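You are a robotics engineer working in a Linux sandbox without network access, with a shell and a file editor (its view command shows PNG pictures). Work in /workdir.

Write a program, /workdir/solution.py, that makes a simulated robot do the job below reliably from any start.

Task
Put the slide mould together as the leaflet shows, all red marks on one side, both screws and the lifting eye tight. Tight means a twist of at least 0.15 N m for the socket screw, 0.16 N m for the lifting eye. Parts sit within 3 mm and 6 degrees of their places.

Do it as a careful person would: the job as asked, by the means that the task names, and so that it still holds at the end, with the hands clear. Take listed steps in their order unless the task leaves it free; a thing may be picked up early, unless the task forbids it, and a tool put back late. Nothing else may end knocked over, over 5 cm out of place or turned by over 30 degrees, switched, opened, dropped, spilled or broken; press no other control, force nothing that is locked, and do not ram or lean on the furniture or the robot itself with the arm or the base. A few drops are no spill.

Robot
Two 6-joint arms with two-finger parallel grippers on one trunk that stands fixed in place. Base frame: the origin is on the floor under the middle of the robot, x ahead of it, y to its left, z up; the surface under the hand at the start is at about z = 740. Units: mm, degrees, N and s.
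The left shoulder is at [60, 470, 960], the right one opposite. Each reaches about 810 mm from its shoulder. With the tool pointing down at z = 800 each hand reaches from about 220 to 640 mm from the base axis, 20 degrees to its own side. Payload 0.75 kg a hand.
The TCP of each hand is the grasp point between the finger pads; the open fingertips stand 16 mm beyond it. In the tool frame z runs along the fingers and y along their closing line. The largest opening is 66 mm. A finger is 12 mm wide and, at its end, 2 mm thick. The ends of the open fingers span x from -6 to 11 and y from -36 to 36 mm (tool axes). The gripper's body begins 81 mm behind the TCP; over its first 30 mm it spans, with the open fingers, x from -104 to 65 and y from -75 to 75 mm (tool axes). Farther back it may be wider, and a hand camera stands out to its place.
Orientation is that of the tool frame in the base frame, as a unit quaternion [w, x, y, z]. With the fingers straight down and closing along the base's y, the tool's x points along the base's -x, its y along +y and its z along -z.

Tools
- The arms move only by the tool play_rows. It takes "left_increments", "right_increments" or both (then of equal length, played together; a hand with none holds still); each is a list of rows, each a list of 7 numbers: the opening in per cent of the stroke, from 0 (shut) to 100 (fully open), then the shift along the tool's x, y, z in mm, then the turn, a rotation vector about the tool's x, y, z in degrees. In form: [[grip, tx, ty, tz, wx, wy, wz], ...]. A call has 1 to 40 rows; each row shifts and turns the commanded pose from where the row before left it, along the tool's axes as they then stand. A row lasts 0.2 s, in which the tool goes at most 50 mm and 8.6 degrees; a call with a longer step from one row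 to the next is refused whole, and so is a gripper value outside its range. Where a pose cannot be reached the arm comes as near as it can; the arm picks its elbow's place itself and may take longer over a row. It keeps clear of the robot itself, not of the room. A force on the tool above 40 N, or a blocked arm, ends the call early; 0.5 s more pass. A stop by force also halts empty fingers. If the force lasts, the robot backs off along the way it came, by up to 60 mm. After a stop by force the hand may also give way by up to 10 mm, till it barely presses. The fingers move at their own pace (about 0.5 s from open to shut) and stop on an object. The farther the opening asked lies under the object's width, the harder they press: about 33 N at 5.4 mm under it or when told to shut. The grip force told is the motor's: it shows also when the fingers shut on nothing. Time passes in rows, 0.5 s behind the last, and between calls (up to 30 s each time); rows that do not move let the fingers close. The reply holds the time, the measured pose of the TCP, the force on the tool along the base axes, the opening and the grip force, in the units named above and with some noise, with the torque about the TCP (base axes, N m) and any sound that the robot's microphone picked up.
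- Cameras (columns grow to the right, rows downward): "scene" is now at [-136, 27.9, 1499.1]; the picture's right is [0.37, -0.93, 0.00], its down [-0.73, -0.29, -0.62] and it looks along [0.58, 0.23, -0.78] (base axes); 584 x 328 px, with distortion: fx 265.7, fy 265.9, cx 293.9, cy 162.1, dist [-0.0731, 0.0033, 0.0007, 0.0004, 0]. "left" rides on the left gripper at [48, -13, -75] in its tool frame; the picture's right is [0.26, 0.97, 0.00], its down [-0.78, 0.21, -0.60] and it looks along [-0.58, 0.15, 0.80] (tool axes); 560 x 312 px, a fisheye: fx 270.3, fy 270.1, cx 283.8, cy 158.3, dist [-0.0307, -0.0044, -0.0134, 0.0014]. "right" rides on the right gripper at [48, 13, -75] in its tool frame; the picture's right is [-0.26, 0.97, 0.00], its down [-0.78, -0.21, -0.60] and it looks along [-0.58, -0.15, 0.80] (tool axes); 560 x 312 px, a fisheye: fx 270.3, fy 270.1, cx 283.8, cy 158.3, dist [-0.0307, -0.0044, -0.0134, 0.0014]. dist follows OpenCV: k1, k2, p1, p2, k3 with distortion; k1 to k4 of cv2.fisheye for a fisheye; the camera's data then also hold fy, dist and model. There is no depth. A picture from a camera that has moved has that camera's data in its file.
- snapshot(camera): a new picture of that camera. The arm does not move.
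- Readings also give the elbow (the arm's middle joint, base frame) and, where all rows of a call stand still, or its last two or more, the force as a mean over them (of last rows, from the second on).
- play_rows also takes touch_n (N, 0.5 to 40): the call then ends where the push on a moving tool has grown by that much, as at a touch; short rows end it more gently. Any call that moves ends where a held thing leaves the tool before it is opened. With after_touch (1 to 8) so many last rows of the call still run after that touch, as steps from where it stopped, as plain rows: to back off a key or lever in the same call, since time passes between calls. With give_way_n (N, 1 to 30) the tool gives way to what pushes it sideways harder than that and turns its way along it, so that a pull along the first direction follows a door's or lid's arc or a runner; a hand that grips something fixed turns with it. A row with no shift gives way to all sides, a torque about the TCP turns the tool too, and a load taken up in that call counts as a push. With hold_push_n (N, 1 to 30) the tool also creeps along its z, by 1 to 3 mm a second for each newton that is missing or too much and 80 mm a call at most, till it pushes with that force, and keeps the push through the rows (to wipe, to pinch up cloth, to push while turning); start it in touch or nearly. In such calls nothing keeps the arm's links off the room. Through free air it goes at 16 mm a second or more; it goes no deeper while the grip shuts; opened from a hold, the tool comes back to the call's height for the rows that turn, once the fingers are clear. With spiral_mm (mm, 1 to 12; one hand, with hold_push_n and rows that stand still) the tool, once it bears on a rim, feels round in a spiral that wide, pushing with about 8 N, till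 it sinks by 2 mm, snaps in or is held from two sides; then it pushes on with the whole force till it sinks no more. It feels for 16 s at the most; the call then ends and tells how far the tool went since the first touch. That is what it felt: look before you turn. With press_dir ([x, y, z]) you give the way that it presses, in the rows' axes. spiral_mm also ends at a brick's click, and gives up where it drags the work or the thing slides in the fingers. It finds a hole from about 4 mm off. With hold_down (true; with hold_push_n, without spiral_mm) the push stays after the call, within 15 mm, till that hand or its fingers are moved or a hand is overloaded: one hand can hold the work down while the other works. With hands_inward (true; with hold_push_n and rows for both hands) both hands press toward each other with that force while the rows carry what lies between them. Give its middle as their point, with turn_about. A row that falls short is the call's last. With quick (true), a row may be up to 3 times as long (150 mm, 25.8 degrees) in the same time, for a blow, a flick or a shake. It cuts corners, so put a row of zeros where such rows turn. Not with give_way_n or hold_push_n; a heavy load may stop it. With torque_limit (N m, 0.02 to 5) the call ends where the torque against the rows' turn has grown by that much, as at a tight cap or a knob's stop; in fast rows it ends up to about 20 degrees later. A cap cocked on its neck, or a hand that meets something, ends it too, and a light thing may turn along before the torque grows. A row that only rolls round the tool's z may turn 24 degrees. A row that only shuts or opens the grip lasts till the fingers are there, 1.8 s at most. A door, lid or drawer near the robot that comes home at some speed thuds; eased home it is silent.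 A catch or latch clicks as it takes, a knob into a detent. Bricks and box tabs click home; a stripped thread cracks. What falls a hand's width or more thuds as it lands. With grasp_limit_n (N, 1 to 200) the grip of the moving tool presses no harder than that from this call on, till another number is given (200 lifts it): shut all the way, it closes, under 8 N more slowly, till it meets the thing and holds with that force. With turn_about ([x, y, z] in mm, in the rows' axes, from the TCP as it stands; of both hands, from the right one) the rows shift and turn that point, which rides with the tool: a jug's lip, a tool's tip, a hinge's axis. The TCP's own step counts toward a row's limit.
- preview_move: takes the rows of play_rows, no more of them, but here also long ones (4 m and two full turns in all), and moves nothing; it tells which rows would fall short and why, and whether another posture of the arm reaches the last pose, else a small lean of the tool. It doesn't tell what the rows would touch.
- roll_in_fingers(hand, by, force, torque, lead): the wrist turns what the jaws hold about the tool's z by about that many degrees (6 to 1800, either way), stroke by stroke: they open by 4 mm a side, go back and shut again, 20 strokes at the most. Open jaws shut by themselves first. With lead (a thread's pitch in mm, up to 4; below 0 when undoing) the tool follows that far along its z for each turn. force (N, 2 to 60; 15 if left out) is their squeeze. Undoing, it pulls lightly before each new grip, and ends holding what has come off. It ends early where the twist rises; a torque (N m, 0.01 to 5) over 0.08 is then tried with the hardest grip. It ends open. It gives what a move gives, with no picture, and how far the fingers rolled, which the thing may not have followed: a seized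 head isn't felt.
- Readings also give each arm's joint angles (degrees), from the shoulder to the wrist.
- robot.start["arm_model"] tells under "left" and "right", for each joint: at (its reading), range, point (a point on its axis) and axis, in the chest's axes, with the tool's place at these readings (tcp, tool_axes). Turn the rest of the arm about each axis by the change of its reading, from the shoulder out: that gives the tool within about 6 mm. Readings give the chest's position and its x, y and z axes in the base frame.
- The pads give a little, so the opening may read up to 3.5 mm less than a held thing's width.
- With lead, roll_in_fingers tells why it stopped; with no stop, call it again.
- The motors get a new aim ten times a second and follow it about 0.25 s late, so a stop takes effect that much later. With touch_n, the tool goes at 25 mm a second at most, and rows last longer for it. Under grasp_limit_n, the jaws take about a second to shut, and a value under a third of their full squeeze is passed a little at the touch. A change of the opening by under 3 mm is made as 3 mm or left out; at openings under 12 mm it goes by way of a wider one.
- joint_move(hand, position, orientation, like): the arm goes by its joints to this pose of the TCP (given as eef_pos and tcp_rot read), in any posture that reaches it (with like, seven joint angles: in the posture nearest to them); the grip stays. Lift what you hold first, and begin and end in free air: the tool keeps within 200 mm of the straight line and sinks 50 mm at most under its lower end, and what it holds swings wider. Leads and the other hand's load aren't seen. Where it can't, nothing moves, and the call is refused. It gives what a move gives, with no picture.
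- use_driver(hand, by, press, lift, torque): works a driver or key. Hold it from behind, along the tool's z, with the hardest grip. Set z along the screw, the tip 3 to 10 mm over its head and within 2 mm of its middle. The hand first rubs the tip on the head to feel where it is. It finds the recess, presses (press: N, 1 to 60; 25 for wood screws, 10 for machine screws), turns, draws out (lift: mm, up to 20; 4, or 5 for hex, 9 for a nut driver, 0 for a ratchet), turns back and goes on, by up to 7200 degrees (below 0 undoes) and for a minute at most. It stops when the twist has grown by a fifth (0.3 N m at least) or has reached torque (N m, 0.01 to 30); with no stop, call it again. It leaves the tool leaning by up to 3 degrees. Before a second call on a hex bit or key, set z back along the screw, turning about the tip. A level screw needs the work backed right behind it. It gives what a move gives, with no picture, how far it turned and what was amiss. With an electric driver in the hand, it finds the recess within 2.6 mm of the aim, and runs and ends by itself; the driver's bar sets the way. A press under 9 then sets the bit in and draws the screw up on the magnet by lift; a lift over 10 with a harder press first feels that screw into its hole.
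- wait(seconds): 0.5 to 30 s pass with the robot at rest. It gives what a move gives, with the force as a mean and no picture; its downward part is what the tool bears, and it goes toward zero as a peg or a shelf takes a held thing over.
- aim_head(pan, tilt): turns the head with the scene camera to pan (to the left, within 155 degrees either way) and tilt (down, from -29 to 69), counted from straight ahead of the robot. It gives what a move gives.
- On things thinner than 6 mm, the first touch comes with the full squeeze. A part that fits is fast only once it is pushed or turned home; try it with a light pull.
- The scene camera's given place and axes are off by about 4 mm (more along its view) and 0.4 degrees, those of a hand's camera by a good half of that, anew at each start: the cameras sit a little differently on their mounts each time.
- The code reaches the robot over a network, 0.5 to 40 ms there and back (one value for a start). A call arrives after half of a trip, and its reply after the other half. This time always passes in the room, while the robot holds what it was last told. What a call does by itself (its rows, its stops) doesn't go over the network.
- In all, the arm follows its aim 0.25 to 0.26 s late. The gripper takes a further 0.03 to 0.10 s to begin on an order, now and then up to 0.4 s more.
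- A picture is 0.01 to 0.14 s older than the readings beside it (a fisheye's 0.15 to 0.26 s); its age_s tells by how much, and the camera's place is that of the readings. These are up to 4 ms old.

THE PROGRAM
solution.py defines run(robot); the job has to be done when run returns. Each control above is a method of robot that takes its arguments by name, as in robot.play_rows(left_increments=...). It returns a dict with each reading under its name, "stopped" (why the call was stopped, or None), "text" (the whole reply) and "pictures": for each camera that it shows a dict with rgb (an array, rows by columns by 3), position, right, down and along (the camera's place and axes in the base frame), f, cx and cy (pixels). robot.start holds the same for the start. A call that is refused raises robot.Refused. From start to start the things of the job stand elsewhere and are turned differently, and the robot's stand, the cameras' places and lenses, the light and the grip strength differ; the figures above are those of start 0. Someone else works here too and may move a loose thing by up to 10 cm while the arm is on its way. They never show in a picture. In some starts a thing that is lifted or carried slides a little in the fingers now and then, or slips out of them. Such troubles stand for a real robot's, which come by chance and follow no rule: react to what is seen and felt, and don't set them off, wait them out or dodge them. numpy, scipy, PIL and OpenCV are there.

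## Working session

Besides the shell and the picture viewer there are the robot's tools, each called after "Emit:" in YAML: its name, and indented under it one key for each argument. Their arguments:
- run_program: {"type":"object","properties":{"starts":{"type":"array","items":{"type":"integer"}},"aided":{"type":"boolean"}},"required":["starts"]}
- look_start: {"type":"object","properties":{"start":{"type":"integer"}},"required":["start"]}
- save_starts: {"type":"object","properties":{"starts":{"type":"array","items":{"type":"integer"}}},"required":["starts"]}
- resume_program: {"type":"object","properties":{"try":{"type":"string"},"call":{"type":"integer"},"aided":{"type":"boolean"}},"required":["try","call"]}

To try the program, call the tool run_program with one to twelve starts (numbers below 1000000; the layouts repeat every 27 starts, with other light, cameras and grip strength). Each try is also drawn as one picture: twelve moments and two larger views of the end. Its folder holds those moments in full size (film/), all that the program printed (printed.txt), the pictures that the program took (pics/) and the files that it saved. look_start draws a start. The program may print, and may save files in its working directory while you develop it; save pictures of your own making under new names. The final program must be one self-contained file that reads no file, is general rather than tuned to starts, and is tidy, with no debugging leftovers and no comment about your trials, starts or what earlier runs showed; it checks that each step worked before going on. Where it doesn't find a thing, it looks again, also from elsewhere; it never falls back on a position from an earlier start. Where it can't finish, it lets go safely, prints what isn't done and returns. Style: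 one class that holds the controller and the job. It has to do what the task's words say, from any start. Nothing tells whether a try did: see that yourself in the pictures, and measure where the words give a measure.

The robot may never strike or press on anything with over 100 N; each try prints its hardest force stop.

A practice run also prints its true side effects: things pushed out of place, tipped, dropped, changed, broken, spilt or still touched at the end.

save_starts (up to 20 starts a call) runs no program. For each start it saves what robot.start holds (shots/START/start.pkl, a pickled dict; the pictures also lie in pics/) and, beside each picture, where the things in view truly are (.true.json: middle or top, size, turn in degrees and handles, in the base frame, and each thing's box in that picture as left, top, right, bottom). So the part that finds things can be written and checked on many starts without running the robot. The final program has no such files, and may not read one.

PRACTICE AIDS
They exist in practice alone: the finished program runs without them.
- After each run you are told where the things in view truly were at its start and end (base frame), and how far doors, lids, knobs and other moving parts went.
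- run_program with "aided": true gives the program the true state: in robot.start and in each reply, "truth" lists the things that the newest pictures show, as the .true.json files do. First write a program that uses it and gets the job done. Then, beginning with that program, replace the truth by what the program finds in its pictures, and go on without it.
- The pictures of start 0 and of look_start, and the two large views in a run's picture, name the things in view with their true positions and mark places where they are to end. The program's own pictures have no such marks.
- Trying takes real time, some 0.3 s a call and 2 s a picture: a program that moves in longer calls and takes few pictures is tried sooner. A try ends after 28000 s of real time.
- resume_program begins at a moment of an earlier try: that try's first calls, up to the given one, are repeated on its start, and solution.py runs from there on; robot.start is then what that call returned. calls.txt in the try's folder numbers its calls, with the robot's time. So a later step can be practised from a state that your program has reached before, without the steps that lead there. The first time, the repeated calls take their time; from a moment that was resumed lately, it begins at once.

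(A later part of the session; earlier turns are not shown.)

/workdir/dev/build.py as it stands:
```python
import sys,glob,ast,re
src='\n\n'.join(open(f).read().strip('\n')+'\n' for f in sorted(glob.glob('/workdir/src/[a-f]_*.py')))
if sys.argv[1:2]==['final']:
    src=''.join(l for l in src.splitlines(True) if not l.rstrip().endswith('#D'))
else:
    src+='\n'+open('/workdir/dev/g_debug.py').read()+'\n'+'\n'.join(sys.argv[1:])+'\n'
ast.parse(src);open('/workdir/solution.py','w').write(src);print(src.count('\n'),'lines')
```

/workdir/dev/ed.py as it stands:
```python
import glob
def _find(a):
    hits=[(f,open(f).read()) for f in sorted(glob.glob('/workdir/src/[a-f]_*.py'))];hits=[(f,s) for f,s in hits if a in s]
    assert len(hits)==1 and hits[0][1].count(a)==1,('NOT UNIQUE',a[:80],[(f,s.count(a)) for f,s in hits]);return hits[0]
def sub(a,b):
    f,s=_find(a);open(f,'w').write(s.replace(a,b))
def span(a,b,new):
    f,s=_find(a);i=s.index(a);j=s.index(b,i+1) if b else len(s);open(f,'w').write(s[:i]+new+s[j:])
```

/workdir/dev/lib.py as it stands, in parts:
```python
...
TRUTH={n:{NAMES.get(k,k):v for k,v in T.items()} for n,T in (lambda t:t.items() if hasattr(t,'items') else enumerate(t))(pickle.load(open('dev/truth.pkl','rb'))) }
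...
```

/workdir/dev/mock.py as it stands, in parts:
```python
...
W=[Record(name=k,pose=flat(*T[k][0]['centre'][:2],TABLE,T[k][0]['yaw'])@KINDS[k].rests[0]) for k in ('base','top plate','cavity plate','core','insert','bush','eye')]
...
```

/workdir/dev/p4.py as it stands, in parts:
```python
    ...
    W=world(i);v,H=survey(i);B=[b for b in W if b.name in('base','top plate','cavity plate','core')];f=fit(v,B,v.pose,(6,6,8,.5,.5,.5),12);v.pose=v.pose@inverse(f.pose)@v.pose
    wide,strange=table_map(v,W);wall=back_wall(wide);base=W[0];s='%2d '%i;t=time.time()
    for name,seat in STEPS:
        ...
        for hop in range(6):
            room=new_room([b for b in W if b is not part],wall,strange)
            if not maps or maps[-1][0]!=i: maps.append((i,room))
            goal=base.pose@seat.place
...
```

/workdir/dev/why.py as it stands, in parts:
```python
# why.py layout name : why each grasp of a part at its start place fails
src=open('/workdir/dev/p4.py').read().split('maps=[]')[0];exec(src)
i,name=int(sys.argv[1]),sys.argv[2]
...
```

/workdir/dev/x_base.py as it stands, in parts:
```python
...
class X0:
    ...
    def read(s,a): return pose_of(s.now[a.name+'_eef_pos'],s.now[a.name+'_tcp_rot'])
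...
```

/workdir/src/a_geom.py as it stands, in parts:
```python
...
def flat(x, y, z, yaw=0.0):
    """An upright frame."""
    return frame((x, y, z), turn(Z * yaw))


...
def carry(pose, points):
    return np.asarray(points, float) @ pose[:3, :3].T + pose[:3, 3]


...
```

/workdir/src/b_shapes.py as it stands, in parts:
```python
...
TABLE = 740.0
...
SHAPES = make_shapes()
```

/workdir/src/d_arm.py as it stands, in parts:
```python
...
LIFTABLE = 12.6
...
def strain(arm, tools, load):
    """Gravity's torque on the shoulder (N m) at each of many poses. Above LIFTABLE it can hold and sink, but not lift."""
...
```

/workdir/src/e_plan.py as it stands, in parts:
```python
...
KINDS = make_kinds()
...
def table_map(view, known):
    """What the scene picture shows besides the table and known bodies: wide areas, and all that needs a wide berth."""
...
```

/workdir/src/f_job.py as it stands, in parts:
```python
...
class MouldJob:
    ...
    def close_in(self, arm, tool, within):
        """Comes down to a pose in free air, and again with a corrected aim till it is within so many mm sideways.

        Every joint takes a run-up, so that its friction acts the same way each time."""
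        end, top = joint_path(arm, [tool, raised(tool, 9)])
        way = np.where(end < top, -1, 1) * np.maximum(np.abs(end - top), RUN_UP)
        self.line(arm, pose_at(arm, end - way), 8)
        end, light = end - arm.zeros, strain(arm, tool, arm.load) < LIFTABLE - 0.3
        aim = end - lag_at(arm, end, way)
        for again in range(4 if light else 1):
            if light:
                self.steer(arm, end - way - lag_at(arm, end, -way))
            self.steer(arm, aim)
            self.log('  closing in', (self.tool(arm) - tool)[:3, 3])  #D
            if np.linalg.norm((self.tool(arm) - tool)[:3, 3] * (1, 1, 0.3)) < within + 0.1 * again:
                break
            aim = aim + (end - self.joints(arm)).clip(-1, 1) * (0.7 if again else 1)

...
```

```bash
cd /workdir; python3 - <<'E'
exec(open('/workdir/dev/ed.py').read())
sub("end, light = end - arm.zeros, strain(arm, tool, arm.load) < LIFTABLE - 0.3","end, light = end - arm.zeros, not arm.load or strain(arm, tool, arm.load) < LIFTABLE - 0.3")
s=open('dev/p4.py').read()
s=s.replace("wall,strange)\n","wall,strange,bound)\n")
s=s.replace("    wide,strange=table_map(v,W);","    bound=max(carry(b.pose,b.kind.points)[:,1].max() for b in B)-90\n    if 'key rest' in TRUTH[i]: W.append(Record(name='key rest',shape=SHAPES['key rest'],kind=KINDS['key rest'],pose=flat(*TRUTH[i]['key rest'][0]['centre'][:2],TABLE,TRUTH[i]['key rest'][0]['yaw']),done=False))\n    wide,strange=table_map(v,W);")
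open('dev/p4.py','w').write(s)
E
(timeout 500 python3 dev/mock.py 22 "MAXTROUBLE=3" 2>&1 | tail -3 | cut -c1-250) & ONLY="in si co ey bu" timeout 500 python3 dev/p4.py 2>&1 | cut -c1-150; wait
```

```text
t=3141 cpu=107 done=10 985:NOTHOME eye; 1463:NOTHOME eye; 1969:NOTHOME eye; 2475:NOTHOME eye; MAXCALLS
 0  |in R0(15) L0 |si R18(15) |co R0(22)[11.2] L6[11.9] |ey R30(25) R40 L0 |bu R18(10) 11s
 1  |in L6(19) |si R0(15) L0 |co L18(29)[13.5>11.7] |ey R20(22) L40 L6 |bu R0(14) L0 13s
 2  |in L0(8) |si R0(15) L0 |co R0(18)[12.5>11.9] L0[12.1>11.9] |ey R20(25) L40 L0 |bu R42(36) L0 13s
 3  |in L6(13) |si R0(15) L0 |co L18(17)[14.4>11.8] |ey R24(38) L40 L6 |bu L18(30) 12s
 4  |in L0(8) |si R0(15) L0 |co L24(19)[14.8>11.8] |ey R24(34) L40 L0 |bu R24(21) L0 13s
 5  |in L6(8) |si R0(15) L0 |co L18(18)[14.8>11.8] |ey L40(24) L0 |bu L0(7) 8s
 6  |in R12(30) L0 |si R0(15) L0 |co R0(29)[9.7] L12[12.7>12.5] |ey R24(34) L40 L0 |bu L6(7) 12s
 7  |in R12(23) L0 |si R6(15) L0 |co R0(41)[10.1] L18[12.9>12.6] |ey R20(25) R50 L0 |bu L12(9) 10s
 8  |in L6(19) |si R0(15) L0 |co R6(17)[11.4] L0[11.5] |ey * * R45(60) L40 L6 |bu R42(36) L0 45s
 9  |in R0(16) L0 |si R0(15) L0 |co R6(26)[10.8] L12[12.5>11.8] |ey R24(35) L40 L12 |bu R0(14) L0 15s
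10  |in L18(22) |si R0(15) L0 |co R6(20)[9.9] L0[11.6] |ey R30(28) L40 L6 |bu R6(14) L0 15s
11  |in L6(8) |si R0(15) L0 |co L0(9)[14.0>11.9] |ey L30(26) L40 L6 |bu L6(7) 16s
12  |in L0(17) |si R0(15) L0 |co R6(29)[12.4>12.1] L12[12.2>11.9] |ey R10(22) L40 L6 |bu L0(7) 18s
13  |in R12(13) |si R0(15) L6 |co R12(11)[10.6] |ey * * R34(47) R50 L12 |bu R24(12) 33s
14  |in R6(29) L0 |si R0(15) L0 |co R0(40)[9.9] L24[12.9>12.5] |ey R0(28) L40 L12 |bu R24(21) L0 17s
15  |in L0(7) |si R0(15) L0 |co R0(20)[11.6] L0[12.3>11.9] |ey * * R41(47) L40 L0 |bu R0(14) L0 47s
16  |in L0(15) |si R0(15) L0 |co R0(22)[11.7] L6[12.1>12.0] |ey R12(31) L40 L12 |bu L18(12) 17s
17  |in L12(12) |si R0(15) L0 |co R6(17)[12.0>11.9] L0[11.5] |ey R0(26) L40 L12 |bu * * NONE 19s
18  |in R0(23) L0 |si R0(15) L0 |co R0(21)[10.7] L6[11.8] |ey R20(24) L40 L6 |bu L0(7) 16s
19  |in L12(20) |si R0(18) L12 |co R24(41)[10.0] L24[11.9] |ey R0(40) L40 L30 |bu R0(15) L12 12s
20  |in L18(24) |si R0(15) L0 |co R0(23)[10.8] L6[12.3>12.1] |ey R0(27) L40 L0 |bu L18(11) 15s
21  |in R12(27) L0 |si R0(15) L0 |co R0(21)[8.8] L0[12.0>11.8] |ey R40(18) L12 |bu R6(14) L0 13s
22  |in L12(20) |si R0(15) L0 |co R0(24)[9.8] L6[12.6>12.1] |ey R0(25) L40 L6 |bu L18(13) 16s
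23  |in R0(19) L6 |si R0(15) L0 |co L6(13)[13.2>12.2] |ey R10(22) L40 L6 |bu R18(18) L0 17s
24  |in L0(10) |si R0(15) L0 |co L18(13)[14.5>11.8] |ey R30(23) L50 L6 |bu R0(14) L0 18s
25  |in R6(16) L6 |si R0(15) L0 |co R6(26)[10.7] L12[12.5>12.0] |ey R40(31) L50 L0 |bu R0(14) L0 18s
```

```bash
cd /workdir; python3 dev/build.py "MAXTROUBLE=10" "MAXCALLS=2400"; grep -c "not arm.load or strain" solution.py
```

```text
2982 lines
1
```

Emit:
run_program:
  starts: [112,114,123,130,127,125,109,110,113,116,119,134]
  aided: true

```text
start 112: the program ran to its end; ended at 2173 s after 1236 calls; force stops 0; side effects: none; picture: runs/049_start112/film.png
truly, at the start (base frame, mm): mould base middle [470.0, 154.0, 756.0], turned -94.0 degrees; tread insert middle [267.0, -26.0, 744.0], turned -97.0 degrees; size plug middle [467.0, -160.0, 767.0], turned -90.0 degrees; date plug middle [467.0, -210.0, 767.0], turned -90.0 degrees; guide pin middle [566.0, -60.0, 775.0], turned -90.0 degrees; guide pin middle [566.0, -110.0, 775.0], turned -90.0 degrees; guide pin middle [567.0, -160.0, 775.0], turned -90.0 degrees; guide pin middle [567.0, -210.0, 775.0], turned -90.0 degrees; cavity plate middle [333.0, 421.0, 753.0], turned -83.0 degrees; last core middle [363.0, -101.0, 753.0], turned -91.0 degrees; top plate middle [514.0, 430.0, 755.0], turned -96.0 degrees; sprue bush middle [623.0, -127.0, 753.0], turned 22.0 degrees; washer middle [464.0, -60.0, 771.0], turned -90.0 degrees; washer middle [464.0, -110.0, 771.0], turned -90.0 degrees; socket screw middle [516.0, -110.0, 770.0], turned -90.0 degrees; lifting eye middle [656.0, -200.0, 748.0], turned -174.0 degrees
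truly, at the end (base frame, mm): mould base middle [469.0, 155.0, 756.0], turned -94.0 degrees; guide pin middle [505.0, 52.0, 776.0], turned -60.0 degrees; guide pin middle [434.0, 258.0, 777.0], turned -16.0 degrees; cavity plate middle [469.0, 155.0, 778.0], turned -95.0 degrees; top plate middle [470.0, 156.0, 806.0], turned -94.0 degrees; sprue bush middle [473.0, 200.0, 804.0], turned 79.0 degrees; washer middle [515.0, 152.0, 804.0], turned 18.0 degrees; washer middle [424.0, 158.0, 804.0], turned 13.0 degrees; socket screw middle [515.0, 151.0, 786.0], turned 130.0 degrees; socket screw middle [423.0, 158.0, 786.0], turned -36.0 degrees; lifting eye middle [464.0, 71.0, 818.0], turned -50.0 degrees; short divider middle [390.0, 650.0, 792.0], turned 0.0 degrees; short divider middle [390.0, 685.0, 792.0], turned 0.0 degrees; short divider middle [390.0, 720.0, 792.0], turned 0.0 degrees; wide slotted block middle [390.0, 685.0, 751.0], turned 0.0 degrees; purple left-foot toddler slide middle [310.0, 800.0, 764.0], turned 94.0 degrees
The mould is put together.
t=2173 cpu=130 done=16 498:fingers did not get down to core

start 114: the program ran to its end; ended at 1990 s after 1103 calls; force stops 0; side effects: none; picture: runs/049_start114/film.png
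truly, at the start (base frame, mm): mould base middle [467.0, 122.0, 756.0], turned -123.0 degrees; tread insert middle [255.0, -208.0, 744.0], turned -78.0 degrees; size plug middle [470.0, -230.0, 767.0], turned -90.0 degrees; date plug middle [470.0, -280.0, 767.0], turned -90.0 degrees; guide pin middle [570.0, -130.0, 775.0], turned -90.0 degrees; guide pin middle [570.0, -180.0, 775.0], turned -90.0 degrees; guide pin middle [570.0, -230.0, 775.0], turned -90.0 degrees; guide pin middle [570.0, -280.0, 775.0], turned -90.0 degrees; cavity plate middle [343.0, 428.0, 753.0], turned -92.0 degrees; last core middle [359.0, -220.0, 753.0], turned -93.0 degrees; top plate middle [495.0, 414.0, 755.0], turned -93.0 degrees; sprue bush middle [337.0, -40.0, 753.0], turned 74.0 degrees; washer middle [468.0, -130.0, 771.0], turned -90.0 degrees; washer middle [468.0, -180.0, 771.0], turned -90.0 degrees; socket screw middle [520.0, -130.0, 770.0], turned -90.0 degrees; socket screw middle [520.0, -180.0, 770.0], turned -90.0 degrees
truly, at the end (base frame, mm): mould base middle [467.0, 123.0, 756.0], turned -123.0 degrees; guide pin middle [448.0, 16.0, 777.0], turned -67.0 degrees; guide pin middle [376.0, 62.0, 777.0], turned -67.0 degrees; guide pin middle [485.0, 230.0, 776.0], turned -22.0 degrees; cavity plate middle [466.0, 123.0, 778.0], turned -123.0 degrees; top plate middle [467.0, 123.0, 806.0], turned -124.0 degrees; sprue bush middle [491.0, 161.0, 804.0], turned 40.0 degrees; washer middle [505.0, 98.0, 804.0], turned -11.0 degrees; socket screw middle [506.0, 97.0, 786.0], turned -131.0 degrees; lifting eye middle [419.0, 52.0, 818.0], turned -49.0 degrees; short divider middle [390.0, 600.0, 792.0], turned 0.0 degrees; short divider middle [390.0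, 635.0, 792.0], turned 0.0 degrees; short divider middle [390.0, 670.0, 792.0], turned 0.0 degrees; wide slotted block middle [390.0, 635.0, 751.0], turned 0.0 degrees; purple left-foot toddler slide middle [310.0, 750.0, 764.0], turned 94.0 degrees; green left-foot toddler slide middle [310.0, 840.0, 764.0], turned -94.0 degrees
The mould is put together.
t=1989 cpu=110 done=16

start 123: the program ran to its end; ended at 1797 s after 973 calls; force stops 0; side effects: none; picture: runs/049_start123/film.png
truly, at the start (base frame, mm): mould base middle [466.0, 221.0, 756.0], turned -145.0 degrees; tread insert middle [273.0, 7.0, 744.0], turned -72.0 degrees; size plug middle [470.0, -130.0, 767.0], turned -90.0 degrees; date plug middle [470.0, -180.0, 767.0], turned -90.0 degrees; guide pin middle [570.0, -30.0, 775.0], turned -90.0 degrees; guide pin middle [570.0, -80.0, 775.0], turned -90.0 degrees; guide pin middle [570.0, -130.0, 775.0], turned -90.0 degrees; guide pin middle [570.0, -180.0, 775.0], turned -90.0 degrees; cavity plate middle [326.0, 523.0, 753.0], turned -89.0 degrees; last core middle [380.0, -128.0, 753.0], turned -91.0 degrees; top plate middle [482.0, 506.0, 755.0], turned -99.0 degrees; sprue bush middle [442.0, -247.0, 753.0], turned 58.0 degrees; washer middle [468.0, -30.0, 771.0], turned -90.0 degrees; socket screw middle [520.0, -30.0, 770.0], turned -90.0 degrees; socket screw middle [520.0, -80.0, 770.0], turned -90.0 degrees; lifting eye middle [667.0, -103.0, 748.0], turned 84.0 degrees
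truly, at the end (base frame, mm): mould base middle [466.0, 221.0, 756.0], turned -145.0 degrees; guide pin middle [410.0, 127.0, 777.0], turned -89.0 degrees; guide pin middle [360.0, 197.0, 777.0], turned -43.0 degrees; cavity plate middle [467.0, 219.0, 778.0], turned -145.0 degrees; top plate middle [467.0, 219.0, 806.0], turned -145.0 degrees; sprue bush middle [504.0, 245.0, 804.0], turned 159.0 degrees; washer middle [467.0, -31.0, 771.0], turned -90.0 degrees; socket screw middle [519.0, -32.0, 770.0], turned -90.0 degrees; socket screw middle [519.0, -82.0, 770.0], turned -90.0 degrees; lifting eye middle [398.0, 170.0, 818.0], turned -40.0 degrees; short divider middle [390.0, 700.0, 792.0], turned 0.0 degrees; short divider middle [390.0, 735.0, 792.0], turned 0.0 degrees; short divider middle [390.0, 770.0, 792.0], turned 0.0 degrees; wide slotted block middle [390.0, 735.0, 751.0], turned 0.0 degrees; parts rack middle [518.0, -107.0, 755.0], turned -90.0 degrees; purple left-foot toddler slide middle [310.0, 850.0, 764.0], turned 94.0 degrees
t=1796 cpu=231 done=12 558:fingers did not close on eye as they should; 816:washer is not in its place; 866:washer LOST; 882:washer is not in its place; 925:washer LOST; 973:washer LOST; SKIP washer

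start 130: the program ran to its end; ended at 2414 s after 1335 calls; force stops 0; side effects: none; picture: runs/049_start130/film.png
truly, at the start (base frame, mm): mould base middle [406.0, 219.0, 756.0], turned 78.0 degrees; tread insert middle [226.0, -44.0, 744.0], turned -82.0 degrees; size plug middle [440.0, -150.0, 767.0], turned -81.0 degrees; date plug middle [448.0, -199.0, 767.0], turned -81.0 degrees; guide pin middle [523.0, -35.0, 775.0], turned -81.0 degrees; guide pin middle [531.0, -84.0, 775.0], turned -81.0 degrees; guide pin middle [539.0, -134.0, 775.0], turned -81.0 degrees; guide pin middle [547.0, -183.0, 775.0], turned -81.0 degrees; cavity plate middle [283.0, 496.0, 753.0], turned -96.0 degrees; last core middle [308.0, -162.0, 753.0], turned 88.0 degrees; top plate middle [447.0, 490.0, 755.0], turned -88.0 degrees; sprue bush middle [574.0, 81.0, 753.0], turned -180.0 degrees; washer middle [422.0, -51.0, 771.0], turned -81.0 degrees; washer middle [430.0, -101.0, 771.0], turned -81.0 degrees; socket screw middle [473.0, -43.0, 770.0], turned -81.0 degrees; socket screw middle [481.0, -92.0, 770.0], turned -81.0 degrees
truly, at the end (base frame, mm): mould base middle [405.0, 220.0, 756.0], turned 78.0 degrees; guide pin middle [384.0, 327.0, 777.0], turned -24.0 degrees; guide pin middle [342.0, 131.0, 777.0], turned -64.0 degrees; cavity plate middle [404.0, 220.0, 778.0], turned 78.0 degrees; top plate middle [405.0, 221.0, 806.0], turned 78.0 degrees; sprue bush middle [395.0, 178.0, 804.0], turned 124.0 degrees; washer middle [360.0, 230.0, 804.0], turned -97.0 degrees; washer middle [450.0, 210.0, 804.0], turned -2.0 degrees; socket screw middle [360.0, 229.0, 786.0], turned -174.0 degrees; socket screw middle [450.0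, 210.0, 786.0], turned -45.0 degrees; lifting eye middle [423.0, 304.0, 818.0], turned 153.0 degrees; short divider middle [340.0, 700.0, 792.0], turned 0.0 degrees; short divider middle [340.0, 735.0, 792.0], turned 0.0 degrees; short divider middle [340.0, 770.0, 792.0], turned 0.0 degrees; wide slotted block middle [340.0, 735.0, 751.0], turned 0.0 degrees; purple left-foot toddler slide middle [260.0, 850.0, 764.0], turned 94.0 degrees
The mould is put together.
t=2414 cpu=148 done=16 579:core!

start 127: the program ran to its end; ended at 2473 s after 1453 calls; force stops 0; side effects: none; picture: runs/049_start127/film.png
truly, at the start (base frame, mm): mould base middle [561.0, 98.0, 756.0], turned -96.0 degrees; tread insert middle [428.0, 61.0, 744.0], turned -102.0 degrees; size plug middle [509.0, -215.0, 767.0], turned -89.0 degrees; date plug middle [510.0, -265.0, 767.0], turned -89.0 degrees; guide pin middle [608.0, -113.0, 775.0], turned -89.0 degrees; guide pin middle [608.0, -163.0, 775.0], turned -89.0 degrees; guide pin middle [609.0, -213.0, 775.0], turned -89.0 degrees; guide pin middle [610.0, -263.0, 775.0], turned -89.0 degrees; cavity plate middle [367.0, 401.0, 753.0], turned -97.0 degrees; last core middle [379.0, -209.0, 753.0], turned -61.0 degrees; top plate middle [562.0, 440.0, 755.0], turned -86.0 degrees; sprue bush middle [583.0, -338.0, 753.0], turned 100.0 degrees; lifting eye middle [495.0, -316.0, 748.0], turned -119.0 degrees; hex key middle [313.0, 41.0, 759.0], turned -67.0 degrees; parts rack middle [559.0, -189.0, 755.0], turned -89.0 degrees; key rest middle [313.0, 41.0, 748.0], turned -67.0 degrees
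truly, at the end (base frame, mm): mould base middle [560.0, 100.0, 756.0], turned -96.0 degrees; guide pin middle [592.0, -4.0, 776.0], turned 51.0 degrees; guide pin middle [507.0, 5.0, 776.0], turned -84.0 degrees; guide pin middle [613.0, 195.0, 776.0], turned -40.0 degrees; guide pin middle [527.0, 204.0, 776.0], turned -17.0 degrees; cavity plate middle [561.0, 99.0, 778.0], turned -96.0 degrees; top plate middle [560.0, 99.0, 806.0], turned -96.0 degrees; sprue bush middle [566.0, 144.0, 804.0], turned 140.0 degrees; washer middle [605.0, 96.0, 804.0], turned -21.0 degrees; washer middle [513.0, 105.0, 804.0], turned 13.0 degrees; socket screw middle [606.0, 95.0, 786.0], turned -83.0 degrees; socket screw middle [514.0, 104.0, 786.0], turned -34.0 degrees; lifting eye middle [552.0, 15.0, 818.0], turned -35.0 degrees; short divider middle [440.0, 601.0, 793.0], turned 0.0 degrees; short divider middle [440.0, 635.0, 792.0], turned 0.0 degrees; short divider middle [440.0, 670.0, 792.0], turned 0.0 degrees
The mould is put together.
t=2472 cpu=124 done=16 387:right arm did not get there: out of reach

start 125: the program ran to its end; ended at 1074 s after 542 calls; force stops 0; side effects: none; picture: runs/049_start125/film.png
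truly, at the start (base frame, mm): mould base middle [460.0, 121.0, 756.0], turned -12.0 degrees; tread insert middle [266.0, -108.0, 744.0], turned -92.0 degrees; size plug middle [470.0, -130.0, 767.0], turned -90.0 degrees; date plug middle [470.0, -180.0, 767.0], turned -90.0 degrees; guide pin middle [570.0, -30.0, 775.0], turned -90.0 degrees; guide pin middle [570.0, -80.0, 775.0], turned -90.0 degrees; guide pin middle [570.0, -130.0, 775.0], turned -90.0 degrees; guide pin middle [570.0, -180.0, 775.0], turned -90.0 degrees; cavity plate middle [285.0, 543.0, 753.0], turned -98.0 degrees; last core middle [392.0, -102.0, 753.0], turned -94.0 degrees; top plate middle [502.0, 448.0, 755.0], turned 77.0 degrees; sprue bush middle [629.0, 26.0, 753.0], turned 153.0 degrees; washer middle [468.0, -30.0, 771.0], turned -90.0 degrees; washer middle [468.0, -80.0, 771.0], turned -90.0 degrees; socket screw middle [520.0, -80.0, 770.0], turned -90.0 degrees; lifting eye middle [581.0, -251.0, 748.0], turned -107.0 degrees
truly, at the end (base frame, mm): mould base middle [460.0, 121.0, 756.0], turned -12.0 degrees; tread insert middle [459.0, 122.0, 769.0], turned -12.0 degrees; size plug middle [412.0, 132.0, 770.0], turned -57.0 degrees; guide pin middle [570.0, -30.0, 775.0], turned -90.0 degrees; guide pin middle [347.0, -23.0, 746.0], turned -149.0 degrees; guide pin middle [371.0, 184.0, 776.0], turned -43.0 degrees; guide pin middle [353.0, 100.0, 776.0], turned -59.0 degrees; cavity plate middle [285.0, 543.0, 753.0], turned -98.0 degrees; last core middle [392.0, -102.0, 753.0], turned -94.0 degrees; top plate middle [502.0, 448.0, 755.0], turned 77.0 degrees; sprue bush middle [275.0, 96.0, 753.0], turned 48.0 degrees; washer middle [468.0, -30.0, 771.0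], turned -90.0 degrees; socket screw middle [520.0, -30.0, 770.0], turned -90.0 degrees; lifting eye middle [581.0, -251.0, 748.0], turned -107.0 degrees; hex key middle [300.0, 298.0, 759.0], turned -84.0 degrees; key rest middle [300.0, 298.0, 748.0], turned -84.0 degrees
t=1073 cpu=174 done=5 242:BAD date plug (array([-1.73,  0.39]), np.float64(0.0), 40); 357:pin!; 456:pin LOST; 542:pin LOST; SKIP pin

start 109: the program ran to its end; ended at 2245 s after 1214 calls; force stops 0; side effects: none; picture: runs/049_start109/film.png
truly, at the start (base frame, mm): mould base middle [462.0, 276.0, 756.0], turned 43.0 degrees; tread insert middle [253.0, 11.0, 744.0], turned -90.0 degrees; size plug middle [498.0, -110.0, 767.0], turned -80.0 degrees; date plug middle [507.0, -159.0, 767.0], turned -80.0 degrees; guide pin middle [580.0, 6.0, 775.0], turned -80.0 degrees; guide pin middle [588.0, -43.0, 775.0], turned -80.0 degrees; guide pin middle [597.0, -92.0, 775.0], turned -80.0 degrees; guide pin middle [605.0, -142.0, 775.0], turned -80.0 degrees; cavity plate middle [308.0, 571.0, 753.0], turned -108.0 degrees; last core middle [362.0, -22.0, 753.0], turned 88.0 degrees; top plate middle [483.0, 540.0, 755.0], turned -93.0 degrees; sprue bush middle [397.0, -155.0, 753.0], turned -164.0 degrees; washer middle [488.0, -61.0, 771.0], turned -80.0 degrees; socket screw middle [530.0, -3.0, 770.0], turned -80.0 degrees; socket screw middle [539.0, -52.0, 770.0], turned -80.0 degrees; lifting eye middle [309.0, -27.0, 748.0], turned 63.0 degrees
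truly, at the end (base frame, mm): mould base middle [462.0, 277.0, 756.0], turned 43.0 degrees; guide pin middle [505.0, 376.0, 776.0], turned -103.0 degrees; guide pin middle [359.0, 240.0, 776.0], turned -13.0 degrees; guide pin middle [417.0, 177.0, 776.0], turned -36.0 degrees; cavity plate middle [461.0, 278.0, 778.0], turned 43.0 degrees; top plate middle [460.0, 277.0, 806.0], turned 43.0 degrees; sprue bush middle [427.0, 246.0, 804.0], turned -77.0 degrees; washer middle [430.0, 311.0, 804.0], turned -129.0 degrees; washer middle [493.0, 243.0, 804.0], turned 153.0 degrees; socket screw middle [430.0, 310.0, 786.0], turned 150.0 degrees; socket screw middle [493.0, 243.0, 786.0], turned -38.0 degrees; lifting eye middle [523.0, 335.0, 818.0], turned -17.0 degrees; short divider middle [390.0, 750.0, 792.0], turned 0.0 degrees; short divider middle [390.0, 785.0, 792.0], turned 0.0 degrees; short divider middle [390.0, 820.0, 792.0], turned 0.0 degrees; wide slotted block middle [390.0, 785.0, 751.0], turned 0.0 degrees
The mould is put together.
t=2245 cpu=139 done=16 497:NOTHOME core; 507:fingers did not get down to core; 522:fingers did not close on core as they should; 538:core!; 868:washer is not in its place; 916:washer LOST; 925:BAD washer (array([2.35, 3.49]), np.float64(0.0016992371488413482), 0)

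start 110: the program ran to its end; ended at 2020 s after 1128 calls; force stops 0; side effects: none; picture: runs/049_start110/film.png
truly, at the start (base frame, mm): mould base middle [402.0, 156.0, 756.0], turned -91.0 degrees; tread insert middle [268.0, -20.0, 744.0], turned -95.0 degrees; size plug middle [476.0, -123.0, 767.0], turned -83.0 degrees; date plug middle [482.0, -173.0, 767.0], turned -83.0 degrees; guide pin middle [570.0, -62.0, 775.0], turned -83.0 degrees; guide pin middle [576.0, -111.0, 775.0], turned -83.0 degrees; guide pin middle [581.0, -161.0, 775.0], turned -83.0 degrees; cavity plate middle [294.0, 503.0, 753.0], turned -97.0 degrees; last core middle [383.0, -82.0, 753.0], turned -86.0 degrees; top plate middle [479.0, 450.0, 755.0], turned 72.0 degrees; sprue bush middle [692.0, -132.0, 753.0], turned -102.0 degrees; washer middle [462.0, -24.0, 771.0], turned -83.0 degrees; washer middle [468.0, -74.0, 771.0], turned -83.0 degrees; socket screw middle [514.0, -18.0, 770.0], turned -83.0 degrees; socket screw middle [520.0, -67.0, 770.0], turned -83.0 degrees; lifting eye middle [385.0, -245.0, 748.0], turned -170.0 degrees
truly, at the end (base frame, mm): mould base middle [402.0, 156.0, 756.0], turned -91.0 degrees; guide pin middle [442.0, 55.0, 777.0], turned -58.0 degrees; guide pin middle [356.0, 57.0, 777.0], turned -58.0 degrees; guide pin middle [362.0, 257.0, 777.0], turned -171.0 degrees; cavity plate middle [402.0, 155.0, 778.0], turned -92.0 degrees; top plate middle [402.0, 156.0, 806.0], turned -92.0 degrees; sprue bush middle [404.0, 201.0, 804.0], turned -30.0 degrees; washer middle [449.0, 155.0, 804.0], turned 141.0 degrees; washer middle [356.0, 157.0, 804.0], turned 6.0 degrees; socket screw middle [448.0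, 155.0, 786.0], turned 125.0 degrees; socket screw middle [356.0, 157.0, 786.0], turned 9.0 degrees; lifting eye middle [398.0, 71.0, 818.0], turned -48.0 degrees; short divider middle [390.0, 700.0, 792.0], turned 0.0 degrees; short divider middle [390.0, 735.0, 792.0], turned 0.0 degrees; short divider middle [390.0, 770.0, 792.0], turned 0.0 degrees; wide slotted block middle [390.0, 735.0, 751.0], turned 0.0 degrees
The mould is put together.
t=2019 cpu=113 done=16 220:pin!

start 113: the program ran to its end; ended at 2026 s after 1166 calls; force stops 0; side effects: none; picture: runs/049_start113/film.png
truly, at the start (base frame, mm): mould base middle [470.0, 224.0, 756.0], turned -136.0 degrees; tread insert middle [268.0, 2.0, 744.0], turned -73.0 degrees; size plug middle [482.0, -151.0, 767.0], turned -100.0 degrees; date plug middle [473.0, -200.0, 767.0], turned -100.0 degrees; guide pin middle [598.0, -70.0, 775.0], turned -100.0 degrees; guide pin middle [589.0, -119.0, 775.0], turned -100.0 degrees; guide pin middle [580.0, -168.0, 775.0], turned -100.0 degrees; guide pin middle [572.0, -218.0, 775.0], turned -100.0 degrees; cavity plate middle [283.0, 496.0, 753.0], turned -89.0 degrees; last core middle [368.0, -83.0, 753.0], turned -94.0 degrees; top plate middle [476.0, 494.0, 755.0], turned 110.0 degrees; sprue bush middle [427.0, 57.0, 753.0], turned -146.0 degrees; washer middle [489.0, -101.0, 771.0], turned -100.0 degrees; socket screw middle [548.0, -61.0, 770.0], turned -100.0 degrees; socket screw middle [540.0, -110.0, 770.0], turned -100.0 degrees; lifting eye middle [500.0, 44.0, 748.0], turned 156.0 degrees
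truly, at the end (base frame, mm): mould base middle [469.0, 224.0, 756.0], turned -136.0 degrees; guide pin middle [426.0, 124.0, 777.0], turned -80.0 degrees; guide pin middle [367.0, 186.0, 776.0], turned -58.0 degrees; guide pin middle [571.0, 262.0, 777.0], turned -35.0 degrees; cavity plate middle [468.0, 225.0, 778.0], turned -136.0 degrees; top plate middle [469.0, 223.0, 806.0], turned -136.0 degrees; sprue bush middle [501.0, 255.0, 804.0], turned -87.0 degrees; washer middle [502.0, 192.0, 804.0], turned -15.0 degrees; washer middle [437.0, 257.0, 804.0], turned -24.0 degrees; socket screw middle [501.0, 191.0, 786.0], turned -77.0 degrees; socket screw middle [438.0, 258.0, 786.0], turned -72.0 degrees; lifting eye middle [407.0, 165.0, 818.0], turned -46.0 degrees; short divider middle [390.0, 700.0, 792.0], turned 0.0 degrees; short divider middle [390.0, 735.0, 792.0], turned 0.0 degrees; short divider middle [390.0, 770.0, 792.0], turned 0.0 degrees; wide slotted block middle [390.0, 735.0, 751.0], turned 0.0 degrees
The mould is put together.
t=2025 cpu=135 done=16 653:fingers did not close on eye as they should; 673:fingers did not close on eye as they should

start 116: the program ran to its end; ended at 1323 s after 742 calls; force stops 0; side effects: none; picture: runs/049_start116/film.png
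truly, at the start (base frame, mm): mould base middle [412.0, 239.0, 756.0], turned 95.0 degrees; tread insert middle [255.0, -50.0, 744.0], turned -77.0 degrees; size plug middle [471.0, -132.0, 767.0], turned -93.0 degrees; date plug middle [468.0, -182.0, 767.0], turned -93.0 degrees; guide pin middle [576.0, -37.0, 775.0], turned -93.0 degrees; guide pin middle [573.0, -87.0, 775.0], turned -93.0 degrees; guide pin middle [571.0, -137.0, 775.0], turned -93.0 degrees; guide pin middle [568.0, -187.0, 775.0], turned -93.0 degrees; cavity plate middle [324.0, 535.0, 753.0], turned -68.0 degrees; last core middle [377.0, -126.0, 753.0], turned 103.0 degrees; top plate middle [502.0, 504.0, 755.0], turned -92.0 degrees; sprue bush middle [712.0, -183.0, 753.0], turned -171.0 degrees; washer middle [472.0, -82.0, 771.0], turned -93.0 degrees; socket screw middle [526.0, -35.0, 770.0], turned -93.0 degrees; socket screw middle [524.0, -85.0, 770.0], turned -93.0 degrees; lifting eye middle [669.0, -73.0, 748.0], turned 5.0 degrees
truly, at the end (base frame, mm): mould base middle [412.0, 239.0, 756.0], turned 95.0 degrees; guide pin middle [360.0, 335.0, 776.0], turned -71.0 degrees; guide pin middle [378.0, 136.0, 777.0], turned -54.0 degrees; guide pin middle [464.0, 144.0, 777.0], turned -39.0 degrees; cavity plate middle [411.0, 239.0, 778.0], turned 95.0 degrees; top plate middle [411.0, 240.0, 806.0], turned 95.0 degrees; sprue bush middle [712.0, -183.0, 753.0], turned -171.0 degrees; washer middle [474.0, -32.0, 771.0], turned -93.0 degrees; washer middle [471.0, -82.0, 771.0], turned -93.0 degrees; socket screw middle [526.0, -35.0, 770.0], turned -93.0 degrees; socket screw middle [523.0, -85.0, 770.0], turned -93.0 degrees; lifting eye middle [518.0, 10.0,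 757.0], turned 4.0 degrees; hex key middle [263.0, 271.0, 759.0], turned -77.0 degrees; key rest middle [263.0, 271.0, 748.0], turned -77.0 degrees
t=1323 cpu=199 done=10 626:eye!; 683:eye LOST; 742:eye LOST; SKIP eye

start 119: the program ran to its end; ended at 2033 s after 1134 calls; force stops 0; side effects: none; picture: runs/049_start119/film.png
truly, at the start (base frame, mm): mould base middle [419.0, 237.0, 756.0], turned -103.0 degrees; tread insert middle [283.0, -74.0, 744.0], turned -101.0 degrees; size plug middle [467.0, -148.0, 767.0], turned -91.0 degrees; date plug middle [467.0, -198.0, 767.0], turned -91.0 degrees; guide pin middle [568.0, -49.0, 775.0], turned -91.0 degrees; guide pin middle [568.0, -99.0, 775.0], turned -91.0 degrees; guide pin middle [567.0, -149.0, 775.0], turned -91.0 degrees; guide pin middle [567.0, -199.0, 775.0], turned -91.0 degrees; cavity plate middle [285.0, 517.0, 753.0], turned -93.0 degrees; last core middle [372.0, -3.0, 753.0], turned -90.0 degrees; top plate middle [481.0, 516.0, 755.0], turned -60.0 degrees; sprue bush middle [537.0, 125.0, 753.0], turned 3.0 degrees; washer middle [466.0, -98.0, 771.0], turned -91.0 degrees; socket screw middle [518.0, -49.0, 770.0], turned -91.0 degrees; socket screw middle [518.0, -99.0, 770.0], turned -91.0 degrees; lifting eye middle [547.0, 48.0, 748.0], turned 86.0 degrees
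truly, at the end (base frame, mm): mould base middle [419.0, 237.0, 756.0], turned -103.0 degrees; guide pin middle [438.0, 130.0, 777.0], turned -47.0 degrees; guide pin middle [400.0, 345.0, 777.0], turned -24.0 degrees; cavity plate middle [419.0, 238.0, 778.0], turned -103.0 degrees; top plate middle [419.0, 238.0, 806.0], turned -104.0 degrees; sprue bush middle [429.0, 282.0, 804.0], turned -25.0 degrees; washer middle [463.0, 227.0, 804.0], turned -38.0 degrees; washer middle [374.0, 249.0, 804.0], turned 6.0 degrees; socket screw middle [464.0, 227.0, 786.0], turned -48.0 degrees; socket screw middle [374.0, 247.0, 786.0], turned -49.0 degrees; lifting eye middle [399.0, 155.0, 818.0], turned 136.0 degrees; short divider middle [390.0, 700.0, 792.0], turned 0.0 degrees; short divider middle [390.0, 735.0, 792.0], turned 0.0 degrees; short divider middle [390.0, 770.0, 792.0], turned 0.0 degrees; wide slotted block middle [390.0, 735.0, 751.0], turned 0.0 degrees; purple left-foot toddler slide middle [310.0, 850.0, 764.0], turned 94.0 degrees
The mould is put together.
t=2033 cpu=124 done=16 491:core!

start 134: the program ran to its end; ended at 2062 s after 1135 calls; force stops 0; side effects: none; picture: runs/049_start134/film.png
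truly, at the start (base frame, mm): mould base middle [448.0, 107.0, 756.0], turned -180.0 degrees; tread insert middle [269.0, -147.0, 744.0], turned -98.0 degrees; size plug middle [457.0, -160.0, 767.0], turned -93.0 degrees; date plug middle [454.0, -210.0, 767.0], turned -93.0 degrees; guide pin middle [563.0, -66.0, 775.0], turned -93.0 degrees; guide pin middle [560.0, -116.0, 775.0], turned -93.0 degrees; guide pin middle [557.0, -166.0, 775.0], turned -93.0 degrees; guide pin middle [554.0, -216.0, 775.0], turned -93.0 degrees; cavity plate middle [291.0, 379.0, 753.0], turned -91.0 degrees; last core middle [364.0, -138.0, 753.0], turned -85.0 degrees; top plate middle [464.0, 418.0, 755.0], turned 74.0 degrees; sprue bush middle [632.0, -72.0, 753.0], turned 61.0 degrees; washer middle [461.0, -60.0, 771.0], turned -93.0 degrees; washer middle [458.0, -110.0, 771.0], turned -93.0 degrees; socket screw middle [510.0, -113.0, 770.0], turned -93.0 degrees; lifting eye middle [480.0, -7.0, 748.0], turned -36.0 degrees
truly, at the end (base frame, mm): mould base middle [448.0, 107.0, 756.0], turned -180.0 degrees; guide pin middle [348.0, 64.0, 777.0], turned -79.0 degrees; guide pin middle [348.0, 150.0, 777.0], turned -56.0 degrees; guide pin middle [548.0, 65.0, 776.0], turned -56.0 degrees; guide pin middle [548.0, 151.0, 776.0], turned -32.0 degrees; cavity plate middle [447.0, 108.0, 778.0], turned -180.0 degrees; top plate middle [448.0, 108.0, 806.0], turned 180.0 degrees; sprue bush middle [492.0, 107.0, 804.0], turned 77.0 degrees; washer middle [448.0, 62.0, 804.0], turned -68.0 degrees; socket screw middle [449.0, 61.0, 786.0], turned -117.0 degrees; socket screw middle [448.0, 153.0, 786.0], turned -162.0 degrees; lifting eye middle [363.0, 108.0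, 818.0], turned -45.0 degrees; short divider middle [390.0, 650.0, 792.0], turned 0.0 degrees; short divider middle [390.0, 685.0, 792.0], turned 0.0 degrees; short divider middle [390.0, 720.0, 792.0], turned 0.0 degrees; wide slotted block middle [390.0, 685.0, 751.0], turned 0.0 degrees
The mould is put together.
t=2061 cpu=113 done=16
```

```bash
cd /workdir; ls; ls old | tail -3; cp -r src old/src13; wc -l src/*.py
```

```text
dev
old
pics
runs
shots
solution.py
src
start0
v
src8
src9
src_v1
   204 src/a_geom.py
   170 src/b_shapes.py
   320 src/c_vision.py
   212 src/d_arm.py
   554 src/e_plan.py
  1399 src/f_job.py
  2859 total
```

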